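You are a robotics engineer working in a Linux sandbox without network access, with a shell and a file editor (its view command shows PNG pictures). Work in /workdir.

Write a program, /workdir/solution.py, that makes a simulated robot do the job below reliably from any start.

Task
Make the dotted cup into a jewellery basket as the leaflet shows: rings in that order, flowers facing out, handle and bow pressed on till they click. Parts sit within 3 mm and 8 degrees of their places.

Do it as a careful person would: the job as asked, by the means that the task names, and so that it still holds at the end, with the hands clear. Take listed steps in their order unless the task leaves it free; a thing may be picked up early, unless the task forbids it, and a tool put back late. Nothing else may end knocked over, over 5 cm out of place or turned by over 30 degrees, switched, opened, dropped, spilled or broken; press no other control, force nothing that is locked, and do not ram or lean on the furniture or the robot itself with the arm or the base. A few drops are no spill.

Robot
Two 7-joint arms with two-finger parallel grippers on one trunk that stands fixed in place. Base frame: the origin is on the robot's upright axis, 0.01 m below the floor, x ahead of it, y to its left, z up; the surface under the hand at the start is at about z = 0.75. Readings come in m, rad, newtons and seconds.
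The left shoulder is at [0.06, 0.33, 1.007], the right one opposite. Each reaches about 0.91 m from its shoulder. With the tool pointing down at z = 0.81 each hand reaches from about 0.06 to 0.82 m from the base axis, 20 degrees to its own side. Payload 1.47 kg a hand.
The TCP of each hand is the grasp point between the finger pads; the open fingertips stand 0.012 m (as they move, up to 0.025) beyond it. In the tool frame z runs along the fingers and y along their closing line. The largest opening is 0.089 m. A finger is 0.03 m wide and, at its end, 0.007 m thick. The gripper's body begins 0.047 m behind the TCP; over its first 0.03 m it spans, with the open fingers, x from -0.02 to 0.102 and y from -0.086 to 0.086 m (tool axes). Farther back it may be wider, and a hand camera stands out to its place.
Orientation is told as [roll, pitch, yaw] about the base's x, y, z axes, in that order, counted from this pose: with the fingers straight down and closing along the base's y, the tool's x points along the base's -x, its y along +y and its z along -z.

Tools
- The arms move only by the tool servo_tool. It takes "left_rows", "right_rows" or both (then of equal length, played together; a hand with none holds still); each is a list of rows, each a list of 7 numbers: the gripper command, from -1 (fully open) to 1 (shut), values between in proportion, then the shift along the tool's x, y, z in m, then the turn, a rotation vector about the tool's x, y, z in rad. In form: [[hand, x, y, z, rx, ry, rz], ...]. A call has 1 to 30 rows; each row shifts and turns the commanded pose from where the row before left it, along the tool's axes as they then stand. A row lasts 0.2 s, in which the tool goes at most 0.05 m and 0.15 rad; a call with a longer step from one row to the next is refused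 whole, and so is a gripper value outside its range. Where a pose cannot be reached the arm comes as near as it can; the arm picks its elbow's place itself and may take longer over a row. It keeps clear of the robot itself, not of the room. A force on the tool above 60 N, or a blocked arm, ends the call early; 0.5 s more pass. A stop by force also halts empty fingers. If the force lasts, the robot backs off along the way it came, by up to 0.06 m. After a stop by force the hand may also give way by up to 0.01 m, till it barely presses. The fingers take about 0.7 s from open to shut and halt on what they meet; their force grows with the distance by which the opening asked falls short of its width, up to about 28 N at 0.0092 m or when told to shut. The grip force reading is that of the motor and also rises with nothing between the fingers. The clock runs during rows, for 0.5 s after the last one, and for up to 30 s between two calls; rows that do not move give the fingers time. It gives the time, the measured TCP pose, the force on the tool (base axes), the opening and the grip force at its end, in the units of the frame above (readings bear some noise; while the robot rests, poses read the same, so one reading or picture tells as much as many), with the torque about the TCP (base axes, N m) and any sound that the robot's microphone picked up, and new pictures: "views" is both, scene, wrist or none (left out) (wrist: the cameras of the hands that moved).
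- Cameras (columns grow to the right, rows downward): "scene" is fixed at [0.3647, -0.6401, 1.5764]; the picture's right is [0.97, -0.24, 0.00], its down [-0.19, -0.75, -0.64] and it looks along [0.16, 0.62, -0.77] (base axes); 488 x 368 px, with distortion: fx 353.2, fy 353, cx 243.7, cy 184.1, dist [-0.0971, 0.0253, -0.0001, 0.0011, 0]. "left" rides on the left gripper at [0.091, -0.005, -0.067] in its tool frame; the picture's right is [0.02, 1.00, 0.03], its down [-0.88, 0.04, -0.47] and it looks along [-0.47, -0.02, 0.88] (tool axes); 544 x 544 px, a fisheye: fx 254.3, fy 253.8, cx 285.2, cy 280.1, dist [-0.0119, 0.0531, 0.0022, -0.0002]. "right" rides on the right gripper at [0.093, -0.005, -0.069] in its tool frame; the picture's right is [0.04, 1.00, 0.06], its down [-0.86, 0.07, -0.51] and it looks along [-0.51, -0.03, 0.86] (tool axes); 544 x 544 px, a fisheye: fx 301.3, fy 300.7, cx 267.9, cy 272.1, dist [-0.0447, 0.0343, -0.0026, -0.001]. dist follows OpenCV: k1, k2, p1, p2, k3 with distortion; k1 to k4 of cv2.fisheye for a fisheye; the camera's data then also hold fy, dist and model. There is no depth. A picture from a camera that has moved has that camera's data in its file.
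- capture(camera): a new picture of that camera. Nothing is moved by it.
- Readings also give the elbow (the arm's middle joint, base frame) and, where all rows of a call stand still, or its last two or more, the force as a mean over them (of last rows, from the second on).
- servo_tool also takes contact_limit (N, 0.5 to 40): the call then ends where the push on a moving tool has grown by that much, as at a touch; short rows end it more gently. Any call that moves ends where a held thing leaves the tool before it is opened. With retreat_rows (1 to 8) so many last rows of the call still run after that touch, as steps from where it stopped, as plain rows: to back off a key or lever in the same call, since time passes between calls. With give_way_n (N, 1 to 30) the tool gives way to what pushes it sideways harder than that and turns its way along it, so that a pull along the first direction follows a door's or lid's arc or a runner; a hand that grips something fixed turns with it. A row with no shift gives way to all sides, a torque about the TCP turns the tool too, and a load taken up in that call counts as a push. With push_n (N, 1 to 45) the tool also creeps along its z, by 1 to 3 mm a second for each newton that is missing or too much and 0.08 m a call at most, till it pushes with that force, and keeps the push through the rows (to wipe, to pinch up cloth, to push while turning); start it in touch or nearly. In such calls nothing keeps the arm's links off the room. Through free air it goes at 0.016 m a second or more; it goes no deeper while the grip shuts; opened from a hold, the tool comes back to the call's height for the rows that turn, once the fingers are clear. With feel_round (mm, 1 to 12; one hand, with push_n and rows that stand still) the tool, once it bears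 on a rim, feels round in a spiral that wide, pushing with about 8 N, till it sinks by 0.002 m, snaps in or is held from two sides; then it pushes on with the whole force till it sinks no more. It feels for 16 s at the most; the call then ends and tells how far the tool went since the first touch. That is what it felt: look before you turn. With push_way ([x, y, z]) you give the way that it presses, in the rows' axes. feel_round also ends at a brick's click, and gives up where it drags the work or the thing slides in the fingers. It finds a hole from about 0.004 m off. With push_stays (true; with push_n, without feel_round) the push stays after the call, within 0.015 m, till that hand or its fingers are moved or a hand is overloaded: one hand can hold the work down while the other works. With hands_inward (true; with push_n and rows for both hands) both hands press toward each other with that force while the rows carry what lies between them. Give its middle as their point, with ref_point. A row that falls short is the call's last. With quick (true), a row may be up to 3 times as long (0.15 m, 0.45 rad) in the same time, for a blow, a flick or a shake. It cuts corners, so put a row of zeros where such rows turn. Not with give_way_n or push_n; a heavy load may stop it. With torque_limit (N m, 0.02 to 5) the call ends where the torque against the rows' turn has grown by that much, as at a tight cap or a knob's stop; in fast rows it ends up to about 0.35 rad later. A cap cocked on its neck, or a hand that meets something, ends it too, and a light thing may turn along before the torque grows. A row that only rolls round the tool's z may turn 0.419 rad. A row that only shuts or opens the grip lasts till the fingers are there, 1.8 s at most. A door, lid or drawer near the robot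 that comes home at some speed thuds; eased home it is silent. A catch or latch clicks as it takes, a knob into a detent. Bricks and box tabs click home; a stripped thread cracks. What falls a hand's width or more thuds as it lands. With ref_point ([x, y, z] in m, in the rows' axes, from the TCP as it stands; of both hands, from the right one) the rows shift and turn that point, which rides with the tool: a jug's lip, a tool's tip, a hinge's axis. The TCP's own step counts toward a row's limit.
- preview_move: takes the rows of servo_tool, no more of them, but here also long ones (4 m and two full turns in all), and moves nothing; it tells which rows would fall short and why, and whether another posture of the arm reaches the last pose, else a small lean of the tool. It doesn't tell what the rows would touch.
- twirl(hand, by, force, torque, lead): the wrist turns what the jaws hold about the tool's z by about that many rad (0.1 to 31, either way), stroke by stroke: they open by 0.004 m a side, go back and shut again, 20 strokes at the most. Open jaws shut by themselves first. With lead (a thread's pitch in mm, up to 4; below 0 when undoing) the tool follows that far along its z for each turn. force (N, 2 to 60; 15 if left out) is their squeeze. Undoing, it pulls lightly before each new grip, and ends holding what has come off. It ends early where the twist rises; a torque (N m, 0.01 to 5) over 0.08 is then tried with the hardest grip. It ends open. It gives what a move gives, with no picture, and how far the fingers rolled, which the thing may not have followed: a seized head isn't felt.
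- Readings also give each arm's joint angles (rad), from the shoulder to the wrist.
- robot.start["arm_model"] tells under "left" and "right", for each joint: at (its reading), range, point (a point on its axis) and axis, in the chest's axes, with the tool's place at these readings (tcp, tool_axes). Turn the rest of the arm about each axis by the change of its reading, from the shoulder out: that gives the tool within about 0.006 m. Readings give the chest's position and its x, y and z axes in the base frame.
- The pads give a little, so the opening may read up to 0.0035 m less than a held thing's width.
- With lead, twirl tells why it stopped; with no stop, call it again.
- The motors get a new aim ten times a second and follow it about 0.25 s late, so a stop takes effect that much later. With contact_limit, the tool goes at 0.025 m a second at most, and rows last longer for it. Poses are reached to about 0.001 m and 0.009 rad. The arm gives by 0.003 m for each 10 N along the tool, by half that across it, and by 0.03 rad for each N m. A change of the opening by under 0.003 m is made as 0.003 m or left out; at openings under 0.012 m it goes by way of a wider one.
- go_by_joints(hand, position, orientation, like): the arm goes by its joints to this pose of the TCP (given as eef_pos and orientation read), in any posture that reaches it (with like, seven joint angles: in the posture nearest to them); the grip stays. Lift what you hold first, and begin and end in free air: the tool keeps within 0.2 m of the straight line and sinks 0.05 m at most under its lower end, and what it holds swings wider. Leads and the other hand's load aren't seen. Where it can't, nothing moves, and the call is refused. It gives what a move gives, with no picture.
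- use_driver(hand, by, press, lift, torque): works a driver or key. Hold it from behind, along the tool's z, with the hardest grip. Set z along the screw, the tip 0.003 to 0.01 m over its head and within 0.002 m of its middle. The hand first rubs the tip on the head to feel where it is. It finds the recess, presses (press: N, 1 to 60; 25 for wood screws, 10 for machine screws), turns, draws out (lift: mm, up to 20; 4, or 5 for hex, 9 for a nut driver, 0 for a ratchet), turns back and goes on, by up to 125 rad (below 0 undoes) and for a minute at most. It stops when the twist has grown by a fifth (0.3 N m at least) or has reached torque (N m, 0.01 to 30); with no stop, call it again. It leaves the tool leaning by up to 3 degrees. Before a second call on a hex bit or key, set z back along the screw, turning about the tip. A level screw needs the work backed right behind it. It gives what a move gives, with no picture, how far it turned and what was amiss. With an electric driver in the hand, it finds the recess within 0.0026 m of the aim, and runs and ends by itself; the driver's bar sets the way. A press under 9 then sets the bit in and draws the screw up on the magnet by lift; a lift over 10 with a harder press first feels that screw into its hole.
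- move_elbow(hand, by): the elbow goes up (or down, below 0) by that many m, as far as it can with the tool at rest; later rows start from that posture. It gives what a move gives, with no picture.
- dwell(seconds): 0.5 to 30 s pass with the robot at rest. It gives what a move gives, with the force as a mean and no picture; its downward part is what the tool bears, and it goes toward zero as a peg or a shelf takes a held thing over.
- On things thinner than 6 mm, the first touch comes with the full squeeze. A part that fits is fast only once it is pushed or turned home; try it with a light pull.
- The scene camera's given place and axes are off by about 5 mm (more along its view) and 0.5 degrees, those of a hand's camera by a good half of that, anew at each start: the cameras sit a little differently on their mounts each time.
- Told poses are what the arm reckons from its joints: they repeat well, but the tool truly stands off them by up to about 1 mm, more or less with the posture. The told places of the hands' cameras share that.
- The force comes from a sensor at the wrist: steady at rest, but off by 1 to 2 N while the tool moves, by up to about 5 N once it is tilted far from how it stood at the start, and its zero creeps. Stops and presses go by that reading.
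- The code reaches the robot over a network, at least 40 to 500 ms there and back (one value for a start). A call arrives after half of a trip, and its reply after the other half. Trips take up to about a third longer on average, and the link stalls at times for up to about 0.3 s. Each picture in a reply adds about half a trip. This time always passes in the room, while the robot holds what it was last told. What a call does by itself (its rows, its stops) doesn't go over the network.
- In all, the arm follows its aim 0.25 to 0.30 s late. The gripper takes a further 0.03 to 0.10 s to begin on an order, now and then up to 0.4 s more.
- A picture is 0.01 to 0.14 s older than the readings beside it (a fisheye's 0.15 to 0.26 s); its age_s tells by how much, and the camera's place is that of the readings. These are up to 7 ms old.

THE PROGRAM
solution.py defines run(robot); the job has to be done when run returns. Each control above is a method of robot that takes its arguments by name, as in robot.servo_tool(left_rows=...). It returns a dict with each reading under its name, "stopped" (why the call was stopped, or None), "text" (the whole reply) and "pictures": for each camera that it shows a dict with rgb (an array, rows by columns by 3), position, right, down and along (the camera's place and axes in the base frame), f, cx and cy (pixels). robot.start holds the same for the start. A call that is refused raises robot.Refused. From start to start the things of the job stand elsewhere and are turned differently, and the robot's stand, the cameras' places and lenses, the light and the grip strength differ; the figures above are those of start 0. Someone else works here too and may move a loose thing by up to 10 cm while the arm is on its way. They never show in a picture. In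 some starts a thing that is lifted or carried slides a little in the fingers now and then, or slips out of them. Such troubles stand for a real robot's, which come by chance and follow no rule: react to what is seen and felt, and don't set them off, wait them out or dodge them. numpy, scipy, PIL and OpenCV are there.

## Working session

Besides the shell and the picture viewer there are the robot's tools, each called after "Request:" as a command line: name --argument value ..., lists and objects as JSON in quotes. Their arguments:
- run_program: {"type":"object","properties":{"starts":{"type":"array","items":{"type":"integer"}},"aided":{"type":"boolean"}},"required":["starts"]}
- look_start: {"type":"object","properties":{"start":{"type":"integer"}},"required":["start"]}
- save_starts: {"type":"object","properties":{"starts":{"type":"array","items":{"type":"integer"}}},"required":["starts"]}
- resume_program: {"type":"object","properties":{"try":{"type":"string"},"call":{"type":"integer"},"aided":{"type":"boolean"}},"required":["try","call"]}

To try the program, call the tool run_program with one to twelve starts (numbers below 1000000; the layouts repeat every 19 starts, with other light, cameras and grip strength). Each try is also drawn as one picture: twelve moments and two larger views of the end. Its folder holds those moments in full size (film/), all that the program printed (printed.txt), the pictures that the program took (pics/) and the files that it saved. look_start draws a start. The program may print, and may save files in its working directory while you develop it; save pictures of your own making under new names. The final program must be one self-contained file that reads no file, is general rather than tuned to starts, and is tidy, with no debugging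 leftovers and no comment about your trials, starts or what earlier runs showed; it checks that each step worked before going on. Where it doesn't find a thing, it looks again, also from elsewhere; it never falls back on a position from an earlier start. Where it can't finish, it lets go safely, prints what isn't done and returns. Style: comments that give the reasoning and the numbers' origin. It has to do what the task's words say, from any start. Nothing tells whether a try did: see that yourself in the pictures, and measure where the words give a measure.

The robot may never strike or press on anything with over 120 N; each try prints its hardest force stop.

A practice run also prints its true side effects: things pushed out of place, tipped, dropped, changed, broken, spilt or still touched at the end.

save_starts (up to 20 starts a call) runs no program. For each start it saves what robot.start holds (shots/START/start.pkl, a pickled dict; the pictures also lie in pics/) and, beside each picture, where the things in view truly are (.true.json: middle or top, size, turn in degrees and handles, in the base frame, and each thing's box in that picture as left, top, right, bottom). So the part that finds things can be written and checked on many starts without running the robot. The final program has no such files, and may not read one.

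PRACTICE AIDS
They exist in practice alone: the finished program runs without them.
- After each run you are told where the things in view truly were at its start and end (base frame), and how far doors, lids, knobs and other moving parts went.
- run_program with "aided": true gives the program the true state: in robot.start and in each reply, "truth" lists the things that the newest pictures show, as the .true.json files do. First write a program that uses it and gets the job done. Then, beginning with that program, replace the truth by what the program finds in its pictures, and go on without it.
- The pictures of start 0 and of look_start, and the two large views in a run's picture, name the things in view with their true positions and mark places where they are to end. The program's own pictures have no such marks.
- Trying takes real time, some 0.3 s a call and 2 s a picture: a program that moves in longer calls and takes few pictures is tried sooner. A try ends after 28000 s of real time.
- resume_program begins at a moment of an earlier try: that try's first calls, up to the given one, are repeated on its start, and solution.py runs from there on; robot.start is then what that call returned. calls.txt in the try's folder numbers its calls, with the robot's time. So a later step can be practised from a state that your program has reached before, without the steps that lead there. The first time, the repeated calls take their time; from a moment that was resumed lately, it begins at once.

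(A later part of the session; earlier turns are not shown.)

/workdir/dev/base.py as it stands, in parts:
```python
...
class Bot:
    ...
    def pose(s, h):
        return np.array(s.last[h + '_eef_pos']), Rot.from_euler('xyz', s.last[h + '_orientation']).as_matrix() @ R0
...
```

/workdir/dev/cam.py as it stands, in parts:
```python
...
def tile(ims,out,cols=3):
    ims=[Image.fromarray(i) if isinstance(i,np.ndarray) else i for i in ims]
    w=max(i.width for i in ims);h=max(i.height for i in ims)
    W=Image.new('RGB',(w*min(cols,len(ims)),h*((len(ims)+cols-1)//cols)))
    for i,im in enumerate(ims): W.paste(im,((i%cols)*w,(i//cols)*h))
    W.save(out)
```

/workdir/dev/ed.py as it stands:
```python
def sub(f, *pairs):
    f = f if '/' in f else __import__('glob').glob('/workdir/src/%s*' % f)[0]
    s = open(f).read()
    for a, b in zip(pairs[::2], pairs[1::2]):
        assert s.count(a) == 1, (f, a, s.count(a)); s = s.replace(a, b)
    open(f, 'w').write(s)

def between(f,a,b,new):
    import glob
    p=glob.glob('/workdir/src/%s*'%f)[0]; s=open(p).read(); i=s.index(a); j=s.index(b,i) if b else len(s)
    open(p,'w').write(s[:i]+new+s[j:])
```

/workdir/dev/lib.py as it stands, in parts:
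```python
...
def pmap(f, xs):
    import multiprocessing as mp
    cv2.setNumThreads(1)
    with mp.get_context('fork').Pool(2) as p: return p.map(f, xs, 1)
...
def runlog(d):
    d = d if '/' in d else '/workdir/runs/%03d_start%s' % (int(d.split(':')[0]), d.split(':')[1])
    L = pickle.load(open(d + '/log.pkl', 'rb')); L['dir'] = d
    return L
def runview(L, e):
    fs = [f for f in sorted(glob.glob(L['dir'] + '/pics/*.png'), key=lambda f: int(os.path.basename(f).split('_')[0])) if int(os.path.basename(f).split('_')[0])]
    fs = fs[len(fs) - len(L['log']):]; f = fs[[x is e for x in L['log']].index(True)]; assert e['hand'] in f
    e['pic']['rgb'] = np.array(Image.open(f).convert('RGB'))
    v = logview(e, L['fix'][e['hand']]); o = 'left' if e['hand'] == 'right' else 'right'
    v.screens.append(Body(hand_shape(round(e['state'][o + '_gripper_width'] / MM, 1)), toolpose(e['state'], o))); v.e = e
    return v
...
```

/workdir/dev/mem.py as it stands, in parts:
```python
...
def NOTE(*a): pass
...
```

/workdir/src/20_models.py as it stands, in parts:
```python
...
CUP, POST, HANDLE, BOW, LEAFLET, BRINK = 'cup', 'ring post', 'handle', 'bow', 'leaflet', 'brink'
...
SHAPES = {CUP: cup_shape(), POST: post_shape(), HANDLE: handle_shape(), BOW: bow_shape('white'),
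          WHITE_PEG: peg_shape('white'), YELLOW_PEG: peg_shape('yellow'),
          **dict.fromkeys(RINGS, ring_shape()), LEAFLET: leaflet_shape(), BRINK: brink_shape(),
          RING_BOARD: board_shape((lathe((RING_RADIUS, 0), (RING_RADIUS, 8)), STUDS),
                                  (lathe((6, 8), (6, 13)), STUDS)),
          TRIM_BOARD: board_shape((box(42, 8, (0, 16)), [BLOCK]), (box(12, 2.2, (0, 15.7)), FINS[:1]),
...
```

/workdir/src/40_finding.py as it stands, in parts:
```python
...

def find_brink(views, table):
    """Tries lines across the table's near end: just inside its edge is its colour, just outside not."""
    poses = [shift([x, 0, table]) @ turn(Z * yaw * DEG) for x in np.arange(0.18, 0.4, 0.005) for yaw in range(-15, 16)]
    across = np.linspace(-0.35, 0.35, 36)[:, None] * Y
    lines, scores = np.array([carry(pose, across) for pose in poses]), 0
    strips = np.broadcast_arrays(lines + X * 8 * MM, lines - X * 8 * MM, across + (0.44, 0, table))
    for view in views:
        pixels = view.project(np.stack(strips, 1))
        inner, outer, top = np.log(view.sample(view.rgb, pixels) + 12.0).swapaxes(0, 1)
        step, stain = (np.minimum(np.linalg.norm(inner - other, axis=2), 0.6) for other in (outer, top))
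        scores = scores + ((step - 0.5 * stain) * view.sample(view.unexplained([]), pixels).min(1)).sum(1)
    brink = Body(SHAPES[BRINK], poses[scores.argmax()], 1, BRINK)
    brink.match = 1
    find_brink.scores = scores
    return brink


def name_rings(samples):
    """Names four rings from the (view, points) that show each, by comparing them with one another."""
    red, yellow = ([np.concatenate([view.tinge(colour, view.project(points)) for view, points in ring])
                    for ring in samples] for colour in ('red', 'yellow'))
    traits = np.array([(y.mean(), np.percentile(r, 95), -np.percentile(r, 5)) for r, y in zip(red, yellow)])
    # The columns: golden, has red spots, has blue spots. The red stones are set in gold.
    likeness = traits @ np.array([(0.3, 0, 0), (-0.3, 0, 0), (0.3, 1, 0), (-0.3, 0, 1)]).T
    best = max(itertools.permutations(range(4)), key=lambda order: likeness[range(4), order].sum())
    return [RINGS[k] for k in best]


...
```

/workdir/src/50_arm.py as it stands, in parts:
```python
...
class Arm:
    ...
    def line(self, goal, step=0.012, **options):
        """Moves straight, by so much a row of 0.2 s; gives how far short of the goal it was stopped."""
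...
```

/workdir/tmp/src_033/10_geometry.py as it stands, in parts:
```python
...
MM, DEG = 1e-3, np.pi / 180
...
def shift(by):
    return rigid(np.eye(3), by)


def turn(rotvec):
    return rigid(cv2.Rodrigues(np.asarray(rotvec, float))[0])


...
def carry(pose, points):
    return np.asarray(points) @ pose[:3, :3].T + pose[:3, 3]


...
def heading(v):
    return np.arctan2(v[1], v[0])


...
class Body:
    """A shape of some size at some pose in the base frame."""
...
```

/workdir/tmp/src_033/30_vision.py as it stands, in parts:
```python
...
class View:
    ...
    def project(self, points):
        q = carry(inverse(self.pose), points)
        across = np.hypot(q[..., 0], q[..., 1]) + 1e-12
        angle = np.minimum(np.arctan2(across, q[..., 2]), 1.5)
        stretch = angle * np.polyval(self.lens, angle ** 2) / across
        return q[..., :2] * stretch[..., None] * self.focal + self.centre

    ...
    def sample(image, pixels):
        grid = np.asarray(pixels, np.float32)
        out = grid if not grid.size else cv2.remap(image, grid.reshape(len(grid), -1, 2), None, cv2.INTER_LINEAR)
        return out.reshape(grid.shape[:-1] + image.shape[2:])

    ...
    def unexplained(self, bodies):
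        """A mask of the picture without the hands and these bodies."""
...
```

Request:
run_program --starts '[323,324,325,326,327,328,329,330,331,333,337,338]' --aided true

```text
start 323: the program ran to its end; ended at 95 s after 68 calls; force stops 0; side effects: none; picture: runs/034_start323/film.png
truly, at the start (base frame, m): basket body middle [0.631, 0.037, 0.774], turned -88.0 degrees; ring post middle [0.707, 0.161, 0.777], turned -99.0 degrees; wide gold ring middle [0.557, 0.164, 0.765], turned -87.0 degrees; blue stone ring middle [0.624, 0.166, 0.765], turned 124.0 degrees; red stone ring middle [0.622, 0.233, 0.765], turned 159.0 degrees; wide silver ring middle [0.555, 0.231, 0.765], turned 175.0 degrees; white flower peg middle [0.475, -0.36, 0.76], turned -165.0 degrees; yellow flower peg middle [0.549, -0.177, 0.765], turned -41.0 degrees; arched handle middle [0.627, -0.286, 0.801], turned -97.0 degrees; white bow middle [0.72, -0.32, 0.76], turned 27.0 degrees; trim board middle [0.596, -0.321, 0.762], turned -97.0 degrees; ring board middle [0.632, 0.233, 0.758], turned -89.0 degrees
truly, at the end (base frame, m): basket body middle [0.631, 0.037, 0.774], turned -88.0 degrees; ring post middle [0.707, 0.161, 0.777], turned -99.0 degrees; wide gold ring middle [0.557, 0.164, 0.765], turned -87.0 degrees; blue stone ring middle [0.624, 0.166, 0.765], turned 124.0 degrees; red stone ring middle [0.622, 0.233, 0.765], turned 159.0 degrees; wide silver ring middle [0.555, 0.231, 0.765], turned 175.0 degrees; white flower peg middle [0.475, -0.36, 0.76], turned -165.0 degrees; yellow flower peg middle [0.549, -0.177, 0.765], turned -41.0 degrees; arched handle middle [0.627, -0.286, 0.801], turned -97.0 degrees; white bow middle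 [0.72, -0.32, 0.76], turned 27.0 degrees; trim board middle [0.596, -0.321, 0.762], turned -97.0 degrees; ring board middle [0.632, 0.233, 0.758], turned -89.0 degrees
0.205 0 [[0.49, -0.71]] 14
94.6 68 36

start 324: the program ran to its end; ended at 91 s after 67 calls; force stops 0; side effects: none; picture: runs/034_start324/film.png
truly, at the start (base frame, m): basket body middle [0.668, 0.041, 0.756], turned -78.0 degrees; ring post middle [0.757, 0.155, 0.759], turned -100.0 degrees; wide gold ring middle [0.624, 0.274, 0.747], turned -115.0 degrees; blue stone ring middle [0.686, 0.252, 0.747], turned -91.0 degrees; red stone ring middle [0.602, 0.211, 0.747], turned -42.0 degrees; wide silver ring middle [0.664, 0.189, 0.747], turned 151.0 degrees; white flower peg middle [0.519, -0.257, 0.747], turned 39.0 degrees; yellow flower peg middle [0.586, -0.236, 0.742], turned -117.0 degrees; arched handle middle [0.693, -0.249, 0.782], turned -96.0 degrees; white bow middle [0.734, -0.153, 0.737], turned 147.0 degrees; trim board middle [0.664, -0.284, 0.745], turned -96.0 degrees; ring board middle [0.695, 0.249, 0.74], turned -109.0 degrees
truly, at the end (base frame, m): basket body middle [0.668, 0.041, 0.756], turned -78.0 degrees; ring post middle [0.757, 0.155, 0.759], turned -100.0 degrees; wide gold ring middle [0.624, 0.274, 0.747], turned -115.0 degrees; blue stone ring middle [0.686, 0.252, 0.747], turned -91.0 degrees; red stone ring middle [0.602, 0.211, 0.747], turned -42.0 degrees; wide silver ring middle [0.664, 0.189, 0.747], turned 151.0 degrees; white flower peg middle [0.519, -0.257, 0.747], turned 39.0 degrees; yellow flower peg middle [0.586, -0.236, 0.742], turned -117.0 degrees; arched handle middle [0.693, -0.249, 0.782],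 turned -96.0 degrees; white bow middle [0.734, -0.153, 0.737], turned 147.0 degrees; trim board middle [0.664, -0.284, 0.745], turned -96.0 degrees
0.36 -7 [[0.5, -0.7]] 14
91.0 67 38

start 325: the program ran to its end; ended at 92 s after 66 calls; force stops 0; side effects: none; picture: runs/034_start325/film.png
truly, at the start (base frame, m): basket body middle [0.689, -0.093, 0.758], turned -87.0 degrees; ring post middle [0.755, 0.164, 0.762], turned 15.0 degrees; wide gold ring middle [0.703, 0.149, 0.749], turned -80.0 degrees; blue stone ring middle [0.634, 0.157, 0.749], turned -80.0 degrees; red stone ring middle [0.695, 0.079, 0.749], turned 132.0 degrees; wide silver ring middle [0.625, 0.088, 0.749], turned 138.0 degrees; white flower peg middle [0.512, -0.332, 0.743], turned 125.0 degrees; yellow flower peg middle [0.599, -0.365, 0.743], turned -126.0 degrees; arched handle middle [0.664, -0.267, 0.786], turned -112.0 degrees; white bow middle [0.671, -0.338, 0.743], turned 166.0 degrees; trim board middle [0.624, -0.293, 0.746], turned -112.0 degrees
truly, at the end (base frame, m): basket body middle [0.689, -0.093, 0.758], turned -87.0 degrees; ring post middle [0.755, 0.164, 0.762], turned 15.0 degrees; wide gold ring middle [0.703, 0.149, 0.749], turned -80.0 degrees; blue stone ring middle [0.634, 0.157, 0.749], turned -80.0 degrees; red stone ring middle [0.695, 0.079, 0.749], turned 132.0 degrees; wide silver ring middle [0.625, 0.088, 0.749], turned 138.0 degrees; white flower peg middle [0.512, -0.332, 0.743], turned 125.0 degrees; yellow flower peg middle [0.599, -0.365, 0.743], turned -126.0 degrees; arched handle middle [0.664, -0.267, 0.786], turned -112.0 degrees; white bow middle [0.671, -0.338, 0.743], turned 166.0 degrees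; trim board middle [0.624, -0.293, 0.746], turned -112.0 degrees
0.375 -12 [[0.45, -0.75]] 14
92.4 66 27

start 326: the program ran to its end; ended at 89 s after 66 calls; force stops 0; side effects: none; picture: runs/034_start326/film.png
truly, at the start (base frame, m): basket body middle [0.717, -0.238, 0.761], turned -97.0 degrees; ring post middle [0.794, -0.046, 0.764], turned 109.0 degrees; wide gold ring middle [0.722, 0.056, 0.75], turned 70.0 degrees; blue stone ring middle [0.706, -0.016, 0.75], turned 86.0 degrees; red stone ring middle [0.65, 0.073, 0.75], turned 119.0 degrees; wide silver ring middle [0.633, 0.0, 0.75], turned 138.0 degrees; white flower peg middle [0.441, -0.481, 0.75], turned 130.0 degrees; yellow flower peg middle [0.606, -0.504, 0.745], turned 54.0 degrees; arched handle middle [0.631, -0.52, 0.79], turned -110.0 degrees; white bow middle [0.507, -0.561, 0.745], turned -99.0 degrees; ring board middle [0.733, 0.054, 0.743], turned -103.0 degrees; trim board middle [0.588, -0.549, 0.748], turned -110.0 degrees
truly, at the end (base frame, m): basket body middle [0.717, -0.238, 0.761], turned -97.0 degrees; ring post middle [0.794, -0.046, 0.764], turned 109.0 degrees; wide gold ring middle [0.722, 0.056, 0.75], turned 70.0 degrees; blue stone ring middle [0.706, -0.016, 0.75], turned 86.0 degrees; red stone ring middle [0.65, 0.073, 0.75], turned 119.0 degrees; wide silver ring middle [0.633, 0.0, 0.75], turned 138.0 degrees; white flower peg middle [0.441, -0.481, 0.75], turned 130.0 degrees; yellow flower peg middle [0.606, -0.504, 0.745], turned 54.0 degrees; arched handle middle [0.631, -0.52, 0.79], turned -110.0 degrees; white bow middle [0.507, -0.561, 0.745], turned -99.0 degrees; trim board middle [0.588, -0.549, 0.748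], turned -110.0 degrees
0.3 -15 [] 14
88.6 66 42

start 327: the program ran to its end; ended at 99 s after 67 calls; force stops 0; side effects: none; picture: runs/034_start327/film.png
truly, at the start (base frame, m): basket body middle [0.712, -0.04, 0.776], turned -84.0 degrees; ring post middle [0.688, 0.332, 0.78], turned -58.0 degrees; wide gold ring middle [0.629, 0.25, 0.766], turned -105.0 degrees; blue stone ring middle [0.7, 0.22, 0.766], turned 91.0 degrees; red stone ring middle [0.599, 0.18, 0.766], turned -51.0 degrees; wide silver ring middle [0.668, 0.15, 0.766], turned 160.0 degrees; white flower peg middle [0.427, -0.299, 0.76], turned 2.0 degrees; yellow flower peg middle [0.581, -0.403, 0.76], turned -62.0 degrees; arched handle middle [0.62, -0.263, 0.806], turned -109.0 degrees; white bow middle [0.573, -0.24, 0.76], turned 27.0 degrees; ring board middle [0.708, 0.215, 0.758], turned -114.0 degrees; trim board middle [0.578, -0.294, 0.763], turned -109.0 degrees
truly, at the end (base frame, m): basket body middle [0.712, -0.04, 0.776], turned -84.0 degrees; ring post middle [0.688, 0.332, 0.78], turned -58.0 degrees; wide gold ring middle [0.629, 0.25, 0.766], turned -105.0 degrees; blue stone ring middle [0.7, 0.22, 0.766], turned 91.0 degrees; red stone ring middle [0.599, 0.18, 0.766], turned -51.0 degrees; wide silver ring middle [0.668, 0.15, 0.766], turned 160.0 degrees; white flower peg middle [0.427, -0.299, 0.76], turned 2.0 degrees; yellow flower peg middle [0.581, -0.403, 0.76], turned -62.0 degrees; arched handle middle [0.62, -0.263, 0.806], turned -109.0 degrees; white bow middle [0.573, -0.24, 0.76], turned 27.0 degrees; trim board middle [0.578, -0.294, 0.763], turned -109.0 degrees
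0.365 -13 [[0.45, -0.71]] 14
98.6 67 34

start 328: the program ran to its end; ended at 90 s after 67 calls; force stops 0; side effects: none; picture: runs/034_start328/film.png
truly, at the start (base frame, m): basket body middle [0.685, 0.124, 0.757], turned -96.0 degrees; ring post middle [0.812, 0.378, 0.76], turned 45.0 degrees; wide gold ring middle [0.692, 0.336, 0.747], turned 91.0 degrees; blue stone ring middle [0.627, 0.262, 0.747], turned 107.0 degrees; red stone ring middle [0.697, 0.267, 0.747], turned -19.0 degrees; wide silver ring middle [0.622, 0.331, 0.747], turned 176.0 degrees; white flower peg middle [0.513, -0.19, 0.747], turned 16.0 degrees; yellow flower peg middle [0.81, -0.132, 0.742], turned 49.0 degrees; arched handle middle [0.703, -0.161, 0.784], turned -103.0 degrees; white bow middle [0.627, -0.292, 0.742], turned 165.0 degrees; ring board middle [0.702, 0.337, 0.74], turned -86.0 degrees
truly, at the end (base frame, m): basket body middle [0.685, 0.124, 0.757], turned -96.0 degrees; ring post middle [0.812, 0.378, 0.76], turned 45.0 degrees; wide gold ring middle [0.692, 0.336, 0.747], turned 91.0 degrees; blue stone ring middle [0.627, 0.262, 0.747], turned 107.0 degrees; red stone ring middle [0.697, 0.267, 0.747], turned -19.0 degrees; wide silver ring middle [0.622, 0.331, 0.747], turned 176.0 degrees; white flower peg middle [0.513, -0.19, 0.747], turned 16.0 degrees; yellow flower peg middle [0.81, -0.132, 0.742], turned 49.0 degrees; arched handle middle [0.703, -0.161, 0.784], turned -103.0 degrees; white bow middle [0.627, -0.292, 0.742], turned 165.0 degrees
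0.295 1 [[0.58, -0.67]] 14
89.6 67 39

start 329: the program ran to its end; ended at 81 s after 65 calls; force stops 0; side effects: none; picture: runs/034_start329/film.png
truly, at the start (base frame, m): basket body middle [0.713, 0.106, 0.765], turned -53.0 degrees; ring post middle [0.733, 0.307, 0.768], turned -95.0 degrees; wide gold ring middle [0.581, 0.347, 0.756], turned -70.0 degrees; blue stone ring middle [0.646, 0.361, 0.756], turned -50.0 degrees; red stone ring middle [0.66, 0.296, 0.756], turned 169.0 degrees; wide silver ring middle [0.595, 0.282, 0.756], turned -10.0 degrees; white flower peg middle [0.643, -0.296, 0.756], turned 138.0 degrees; yellow flower peg middle [0.707, -0.146, 0.751], turned 102.0 degrees; arched handle middle [0.786, -0.172, 0.791], turned -112.0 degrees; white bow middle [0.704, -0.255, 0.751], turned 82.0 degrees; ring board middle [0.656, 0.363, 0.749], turned -78.0 degrees
truly, at the end (base frame, m): basket body middle [0.713, 0.106, 0.765], turned -53.0 degrees; ring post middle [0.733, 0.307, 0.768], turned -95.0 degrees; wide gold ring middle [0.581, 0.347, 0.756], turned -70.0 degrees; blue stone ring middle [0.646, 0.361, 0.756], turned -50.0 degrees; red stone ring middle [0.66, 0.296, 0.756], turned 169.0 degrees; wide silver ring middle [0.595, 0.282, 0.756], turned -10.0 degrees; white flower peg middle [0.643, -0.296, 0.756], turned 138.0 degrees; yellow flower peg middle [0.707, -0.146, 0.751], turned 102.0 degrees; arched handle middle [0.786, -0.172, 0.791], turned -112.0 degrees; white bow middle [0.704, -0.255, 0.751], turned 82.0 degrees; ring board middle [0.656, 0.363, 0.749], turned -78.0 degrees
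0.385 7 [[0.71, -0.67]] 14
80.7 65 37

start 330: the program ran to its end; ended at 106 s after 67 calls; force stops 0; side effects: none; picture: runs/034_start330/film.png
truly, at the start (base frame, m): basket body middle [0.711, 0.067, 0.759], turned -120.0 degrees; ring post middle [0.754, 0.362, 0.763], turned 77.0 degrees; wide gold ring middle [0.661, 0.311, 0.75], turned -81.0 degrees; blue stone ring middle [0.613, 0.228, 0.75], turned -47.0 degrees; red stone ring middle [0.678, 0.246, 0.75], turned 161.0 degrees; wide silver ring middle [0.596, 0.294, 0.75], turned 8.0 degrees; white flower peg middle [0.581, -0.299, 0.75], turned -47.0 degrees; yellow flower peg middle [0.701, -0.169, 0.745], turned -167.0 degrees; arched handle middle [0.747, -0.189, 0.786], turned -85.0 degrees; white bow middle [0.634, -0.139, 0.745], turned 138.0 degrees; ring board middle [0.67, 0.313, 0.743], turned -75.0 degrees; trim board middle [0.723, -0.23, 0.748], turned -85.0 degrees
truly, at the end (base frame, m): basket body middle [0.711, 0.067, 0.759], turned -120.0 degrees; ring post middle [0.754, 0.362, 0.763], turned 77.0 degrees; wide gold ring middle [0.661, 0.311, 0.75], turned -81.0 degrees; blue stone ring middle [0.613, 0.228, 0.75], turned -47.0 degrees; red stone ring middle [0.678, 0.246, 0.75], turned 161.0 degrees; wide silver ring middle [0.596, 0.294, 0.75], turned 8.0 degrees; white flower peg middle [0.581, -0.299, 0.75], turned -47.0 degrees; yellow flower peg middle [0.701, -0.169, 0.745], turned -167.0 degrees; arched handle middle [0.747, -0.189, 0.786], turned -85.0 degrees; white bow middle [0.634, -0.139, 0.745], turned 138.0 degrees; ring board middle [0.67, 0.313, 0.743], turned -75.0 degrees
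0.4 2 [[0.63, -0.68]] 14
106.4 67 34

start 331: the program ran to its end; ended at 99 s after 67 calls; force stops 0; side effects: none; picture: runs/034_start331/film.png
truly, at the start (base frame, m): basket body middle [0.645, 0.005, 0.763], turned -104.0 degrees; ring post middle [0.546, 0.388, 0.767], turned -74.0 degrees; wide gold ring middle [0.529, 0.212, 0.754], turned 85.0 degrees; blue stone ring middle [0.531, 0.278, 0.754], turned 97.0 degrees; red stone ring middle [0.595, 0.211, 0.754], turned -57.0 degrees; wide silver ring middle [0.596, 0.277, 0.754], turned 175.0 degrees; white flower peg middle [0.515, -0.28, 0.745], turned 125.0 degrees; yellow flower peg middle [0.7, -0.169, 0.749], turned -26.0 degrees; arched handle middle [0.673, -0.206, 0.789], turned -67.0 degrees; white bow middle [0.633, -0.358, 0.749], turned -15.0 degrees; trim board middle [0.664, -0.251, 0.752], turned -67.0 degrees; ring board middle [0.606, 0.276, 0.748], turned -91.0 degrees
truly, at the end (base frame, m): basket body middle [0.645, 0.005, 0.763], turned -104.0 degrees; ring post middle [0.546, 0.388, 0.767], turned -74.0 degrees; wide gold ring middle [0.529, 0.212, 0.754], turned 85.0 degrees; blue stone ring middle [0.531, 0.278, 0.754], turned 97.0 degrees; red stone ring middle [0.595, 0.211, 0.754], turned -57.0 degrees; wide silver ring middle [0.596, 0.277, 0.754], turned 175.0 degrees; white flower peg middle [0.515, -0.28, 0.745], turned 125.0 degrees; yellow flower peg middle [0.7, -0.169, 0.749], turned -26.0 degrees; arched handle middle [0.673, -0.206, 0.789], turned -67.0 degrees; white bow middle [0.633, -0.358, 0.749], turned -15.0 degrees; ring board middle [0.606, 0.276, 0.748], turned -91.0 degrees; trim board middle [0.664, -0.251,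 0.752], turned -67.0 degrees
0.21 5 [[0.57, -0.69]] 14
98.8 67 34

start 333: the program ran to its end; ended at 91 s after 66 calls; force stops 0; side effects: none; picture: runs/034_start333/film.png
truly, at the start (base frame, m): basket body middle [0.722, 0.083, 0.763], turned -76.0 degrees; ring post middle [0.839, 0.26, 0.767], turned 60.0 degrees; wide gold ring middle [0.737, 0.194, 0.754], turned 77.0 degrees; blue stone ring middle [0.666, 0.199, 0.754], turned -78.0 degrees; red stone ring middle [0.742, 0.264, 0.754], turned -44.0 degrees; wide silver ring middle [0.671, 0.269, 0.754], turned -17.0 degrees; white flower peg middle [0.573, -0.278, 0.746], turned -33.0 degrees; yellow flower peg middle [0.666, -0.138, 0.748], turned 163.0 degrees; arched handle middle [0.748, -0.143, 0.791], turned -91.0 degrees; white bow middle [0.738, -0.256, 0.748], turned -15.0 degrees; trim board middle [0.714, -0.182, 0.751], turned -91.0 degrees
truly, at the end (base frame, m): basket body middle [0.722, 0.083, 0.763], turned -76.0 degrees; ring post middle [0.839, 0.26, 0.767], turned 60.0 degrees; wide gold ring middle [0.737, 0.194, 0.754], turned 77.0 degrees; blue stone ring middle [0.666, 0.199, 0.754], turned -78.0 degrees; red stone ring middle [0.742, 0.264, 0.754], turned -44.0 degrees; wide silver ring middle [0.671, 0.269, 0.754], turned -17.0 degrees; white flower peg middle [0.573, -0.278, 0.746], turned -33.0 degrees; yellow flower peg middle [0.666, -0.138, 0.748], turned 163.0 degrees; arched handle middle [0.748, -0.143, 0.791], turned -91.0 degrees; white bow middle [0.738, -0.256, 0.748], turned -15.0 degrees
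0.315 -2 [[0.58, -0.66]] 14
91.2 66 41

start 337: the program ran to its end; ended at 92 s after 65 calls; force stops 0; side effects: none; picture: runs/034_start337/film.png
truly, at the start (base frame, m): basket body middle [0.779, -0.019, 0.76], turned -108.0 degrees; ring post middle [0.715, 0.346, 0.763], turned -124.0 degrees; wide gold ring middle [0.681, 0.3, 0.751], turned -104.0 degrees; blue stone ring middle [0.659, 0.237, 0.751], turned -103.0 degrees; red stone ring middle [0.744, 0.278, 0.751], turned 109.0 degrees; wide silver ring middle [0.722, 0.215, 0.751], turned 138.0 degrees; white flower peg middle [0.61, -0.136, 0.751], turned 155.0 degrees; yellow flower peg middle [0.683, -0.34, 0.746], turned -83.0 degrees; arched handle middle [0.709, -0.238, 0.786], turned -89.0 degrees; white bow middle [0.782, -0.299, 0.745], turned 51.0 degrees; trim board middle [0.683, -0.276, 0.748], turned -89.0 degrees
truly, at the end (base frame, m): basket body middle [0.779, -0.019, 0.76], turned -108.0 degrees; ring post middle [0.715, 0.346, 0.763], turned -124.0 degrees; wide gold ring middle [0.681, 0.3, 0.751], turned -104.0 degrees; blue stone ring middle [0.659, 0.237, 0.751], turned -103.0 degrees; red stone ring middle [0.744, 0.278, 0.751], turned 109.0 degrees; wide silver ring middle [0.722, 0.215, 0.751], turned 138.0 degrees; white flower peg middle [0.61, -0.136, 0.751], turned 155.0 degrees; yellow flower peg middle [0.683, -0.34, 0.746], turned -83.0 degrees; arched handle middle [0.709, -0.238, 0.786], turned -89.0 degrees; white bow middle [0.782, -0.299, 0.745], turned 51.0 degrees; trim board middle [0.683, -0.276, 0.748], turned -89.0 degrees
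0.31 -6 [[0.51, -0.71]] 14
91.7 65 33

start 338: the program ran to its end; ended at 88 s after 68 calls; force stops 0; side effects: none; picture: runs/034_start338/film.png
truly, at the start (base frame, m): basket body middle [0.748, -0.297, 0.766], turned -130.0 degrees; ring post middle [0.827, -0.074, 0.769], turned 46.0 degrees; wide gold ring middle [0.674, -0.044, 0.756], turned -82.0 degrees; blue stone ring middle [0.756, 0.016, 0.756], turned 88.0 degrees; red stone ring middle [0.685, 0.027, 0.756], turned 113.0 degrees; wide silver ring middle [0.745, -0.055, 0.756], turned -40.0 degrees; white flower peg middle [0.51, -0.554, 0.751], turned 33.0 degrees; yellow flower peg middle [0.773, -0.408, 0.756], turned -61.0 degrees; arched handle middle [0.678, -0.48, 0.794], turned -103.0 degrees; white bow middle [0.692, -0.417, 0.75], turned -3.0 degrees; trim board middle [0.641, -0.513, 0.753], turned -103.0 degrees; ring board middle [0.766, 0.014, 0.749], turned -99.0 degrees
truly, at the end (base frame, m): basket body middle [0.748, -0.297, 0.766], turned -130.0 degrees; ring post middle [0.827, -0.074, 0.769], turned 46.0 degrees; wide gold ring middle [0.674, -0.044, 0.756], turned -82.0 degrees; blue stone ring middle [0.756, 0.016, 0.756], turned 88.0 degrees; red stone ring middle [0.685, 0.027, 0.756], turned 113.0 degrees; wide silver ring middle [0.745, -0.055, 0.756], turned -40.0 degrees; white flower peg middle [0.51, -0.554, 0.751], turned 33.0 degrees; yellow flower peg middle [0.773, -0.408, 0.756], turned -61.0 degrees; arched handle middle [0.678, -0.48, 0.794], turned -103.0 degrees; white bow middle [0.692, -0.417, 0.75], turned -3.0 degrees; trim board middle [0.641, -0.513, 0.753], turned -103.0 degrees
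0.35 -12 [] 14
88.3 68 39
```

```bash
cd /workdir && cat > dev/e5.py <<'E'
exec(open('/workdir/dev/lib.py').read())
def one(d):
    L=runlog(d); es=[e for e in L['log'] if 'sight_fingers' not in e['where']][:12]; views=[runview(L,e) for e in es]
    table=L['beliefs'][-1][2]; t=time.process_time(); br=find_brink(views,table); t=time.process_time()-t; ims=[]
    G=np.dstack(np.mgrid[0.55:0.05:-0.004, 0.5:-0.5:-0.004, :1])+Z*table
    for v in (views[5],views[-1]):
        uv=v.project(G)
        im=Image.fromarray(np.uint8(v.sample(v.raw,uv)*(0.4+0.6*v.sample(v.unexplained([]),uv))[...,None])); dr=ImageDraw.Draw(im,'RGBA')
        p=carry(br.pose,[Y*0.6,-Y*0.6]); dr.line([((0.5-q[1])/0.004,(0.55-q[0])/0.004) for q in p],fill=(255,0,0,160))
        dr.text((2,2),'%s %.3f %.0f %.1fs'%(d[-3:],br.pose[0,3],heading(br.pose[:3,0])/DEG,t),fill=(0,255,0)); ims.append(im)
    return ims
tile(sum(pmap(one,sorted(glob.glob('/workdir/runs/%s_start*'%sys.argv[1]))),[]),'/workdir/tmp/a.png',6)
E
python3 dev/e5.py 034
```

```text
(no output)
```

View /workdir/tmp/a.png

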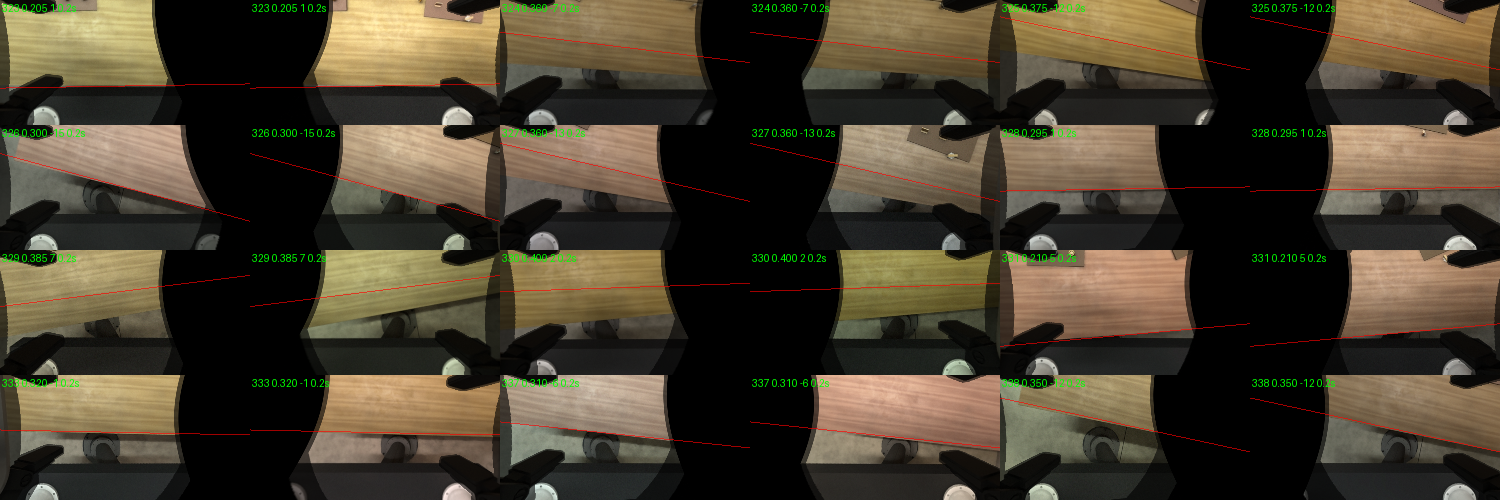

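```bash
cd /workdir && cat > tmp/e.py <<'E'
exec(open('dev/ed.py').read())
between('40', 'def find_brink(views, table):', 'def name_rings(samples):', '''def find_brink(views, table):
    """Tries lines across the table's near end: just inside its edge is the top's colour, just outside not."""
    poses = [shift([x, 0, table]) @ turn(Z * yaw * DEG)
             for x in np.arange(0.18, 0.42, 0.005) for yaw in range(-22, 23)]
    across = np.linspace(-0.35, 0.35, 36)[:, None] * Y
    lines, scores = np.array([carry(pose, across) for pose in poses]), 0
    strips = np.stack(np.broadcast_arrays(lines + X * 8 * MM, lines - X * 8 * MM, across / 3 + (0.46, 0, table)))
    for view in views:
        pixels = view.project(strips).swapaxes(0, 1)
        colours = np.log(view.sample(view.rgb, pixels) + 12.0).swapaxes(0, 1)
        inner, outer, top = colours - 0.8 * colours.mean(-1, keepdims=True)  # shade and grain change only brightness
        step, stain = (np.minimum(np.linalg.norm(inner - other, axis=2), 0.4) for other in (outer, top))
        scores = scores + ((step - 0.5 * stain) * view.sample(view.unexplained([]), pixels).min(1)).sum(1)
    brink = Body(SHAPES[BRINK], poses[scores.argmax()], 1, BRINK)
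    brink.match = 1
    NOTE('brink', scores.max(), scores[np.abs(lines - lines[scores.argmax()])[..., 0].mean(1) > 0.04].max())
    return brink


''')
E
python3 tmp/e.py; python3 dev/e5.py 034
```

```text
brink 21.15 5.11
brink 22.08 3.37
brink 10.87 4.62
brink 14.22 6.86
brink 13.23 2.37
brink 18.22 6.71
brink 13.95 1.78
brink 19.83 3.52
brink 17.88 5.51
brink 20.81 2.98
brink 22.79 8.35
brink 24.84 4.0
```

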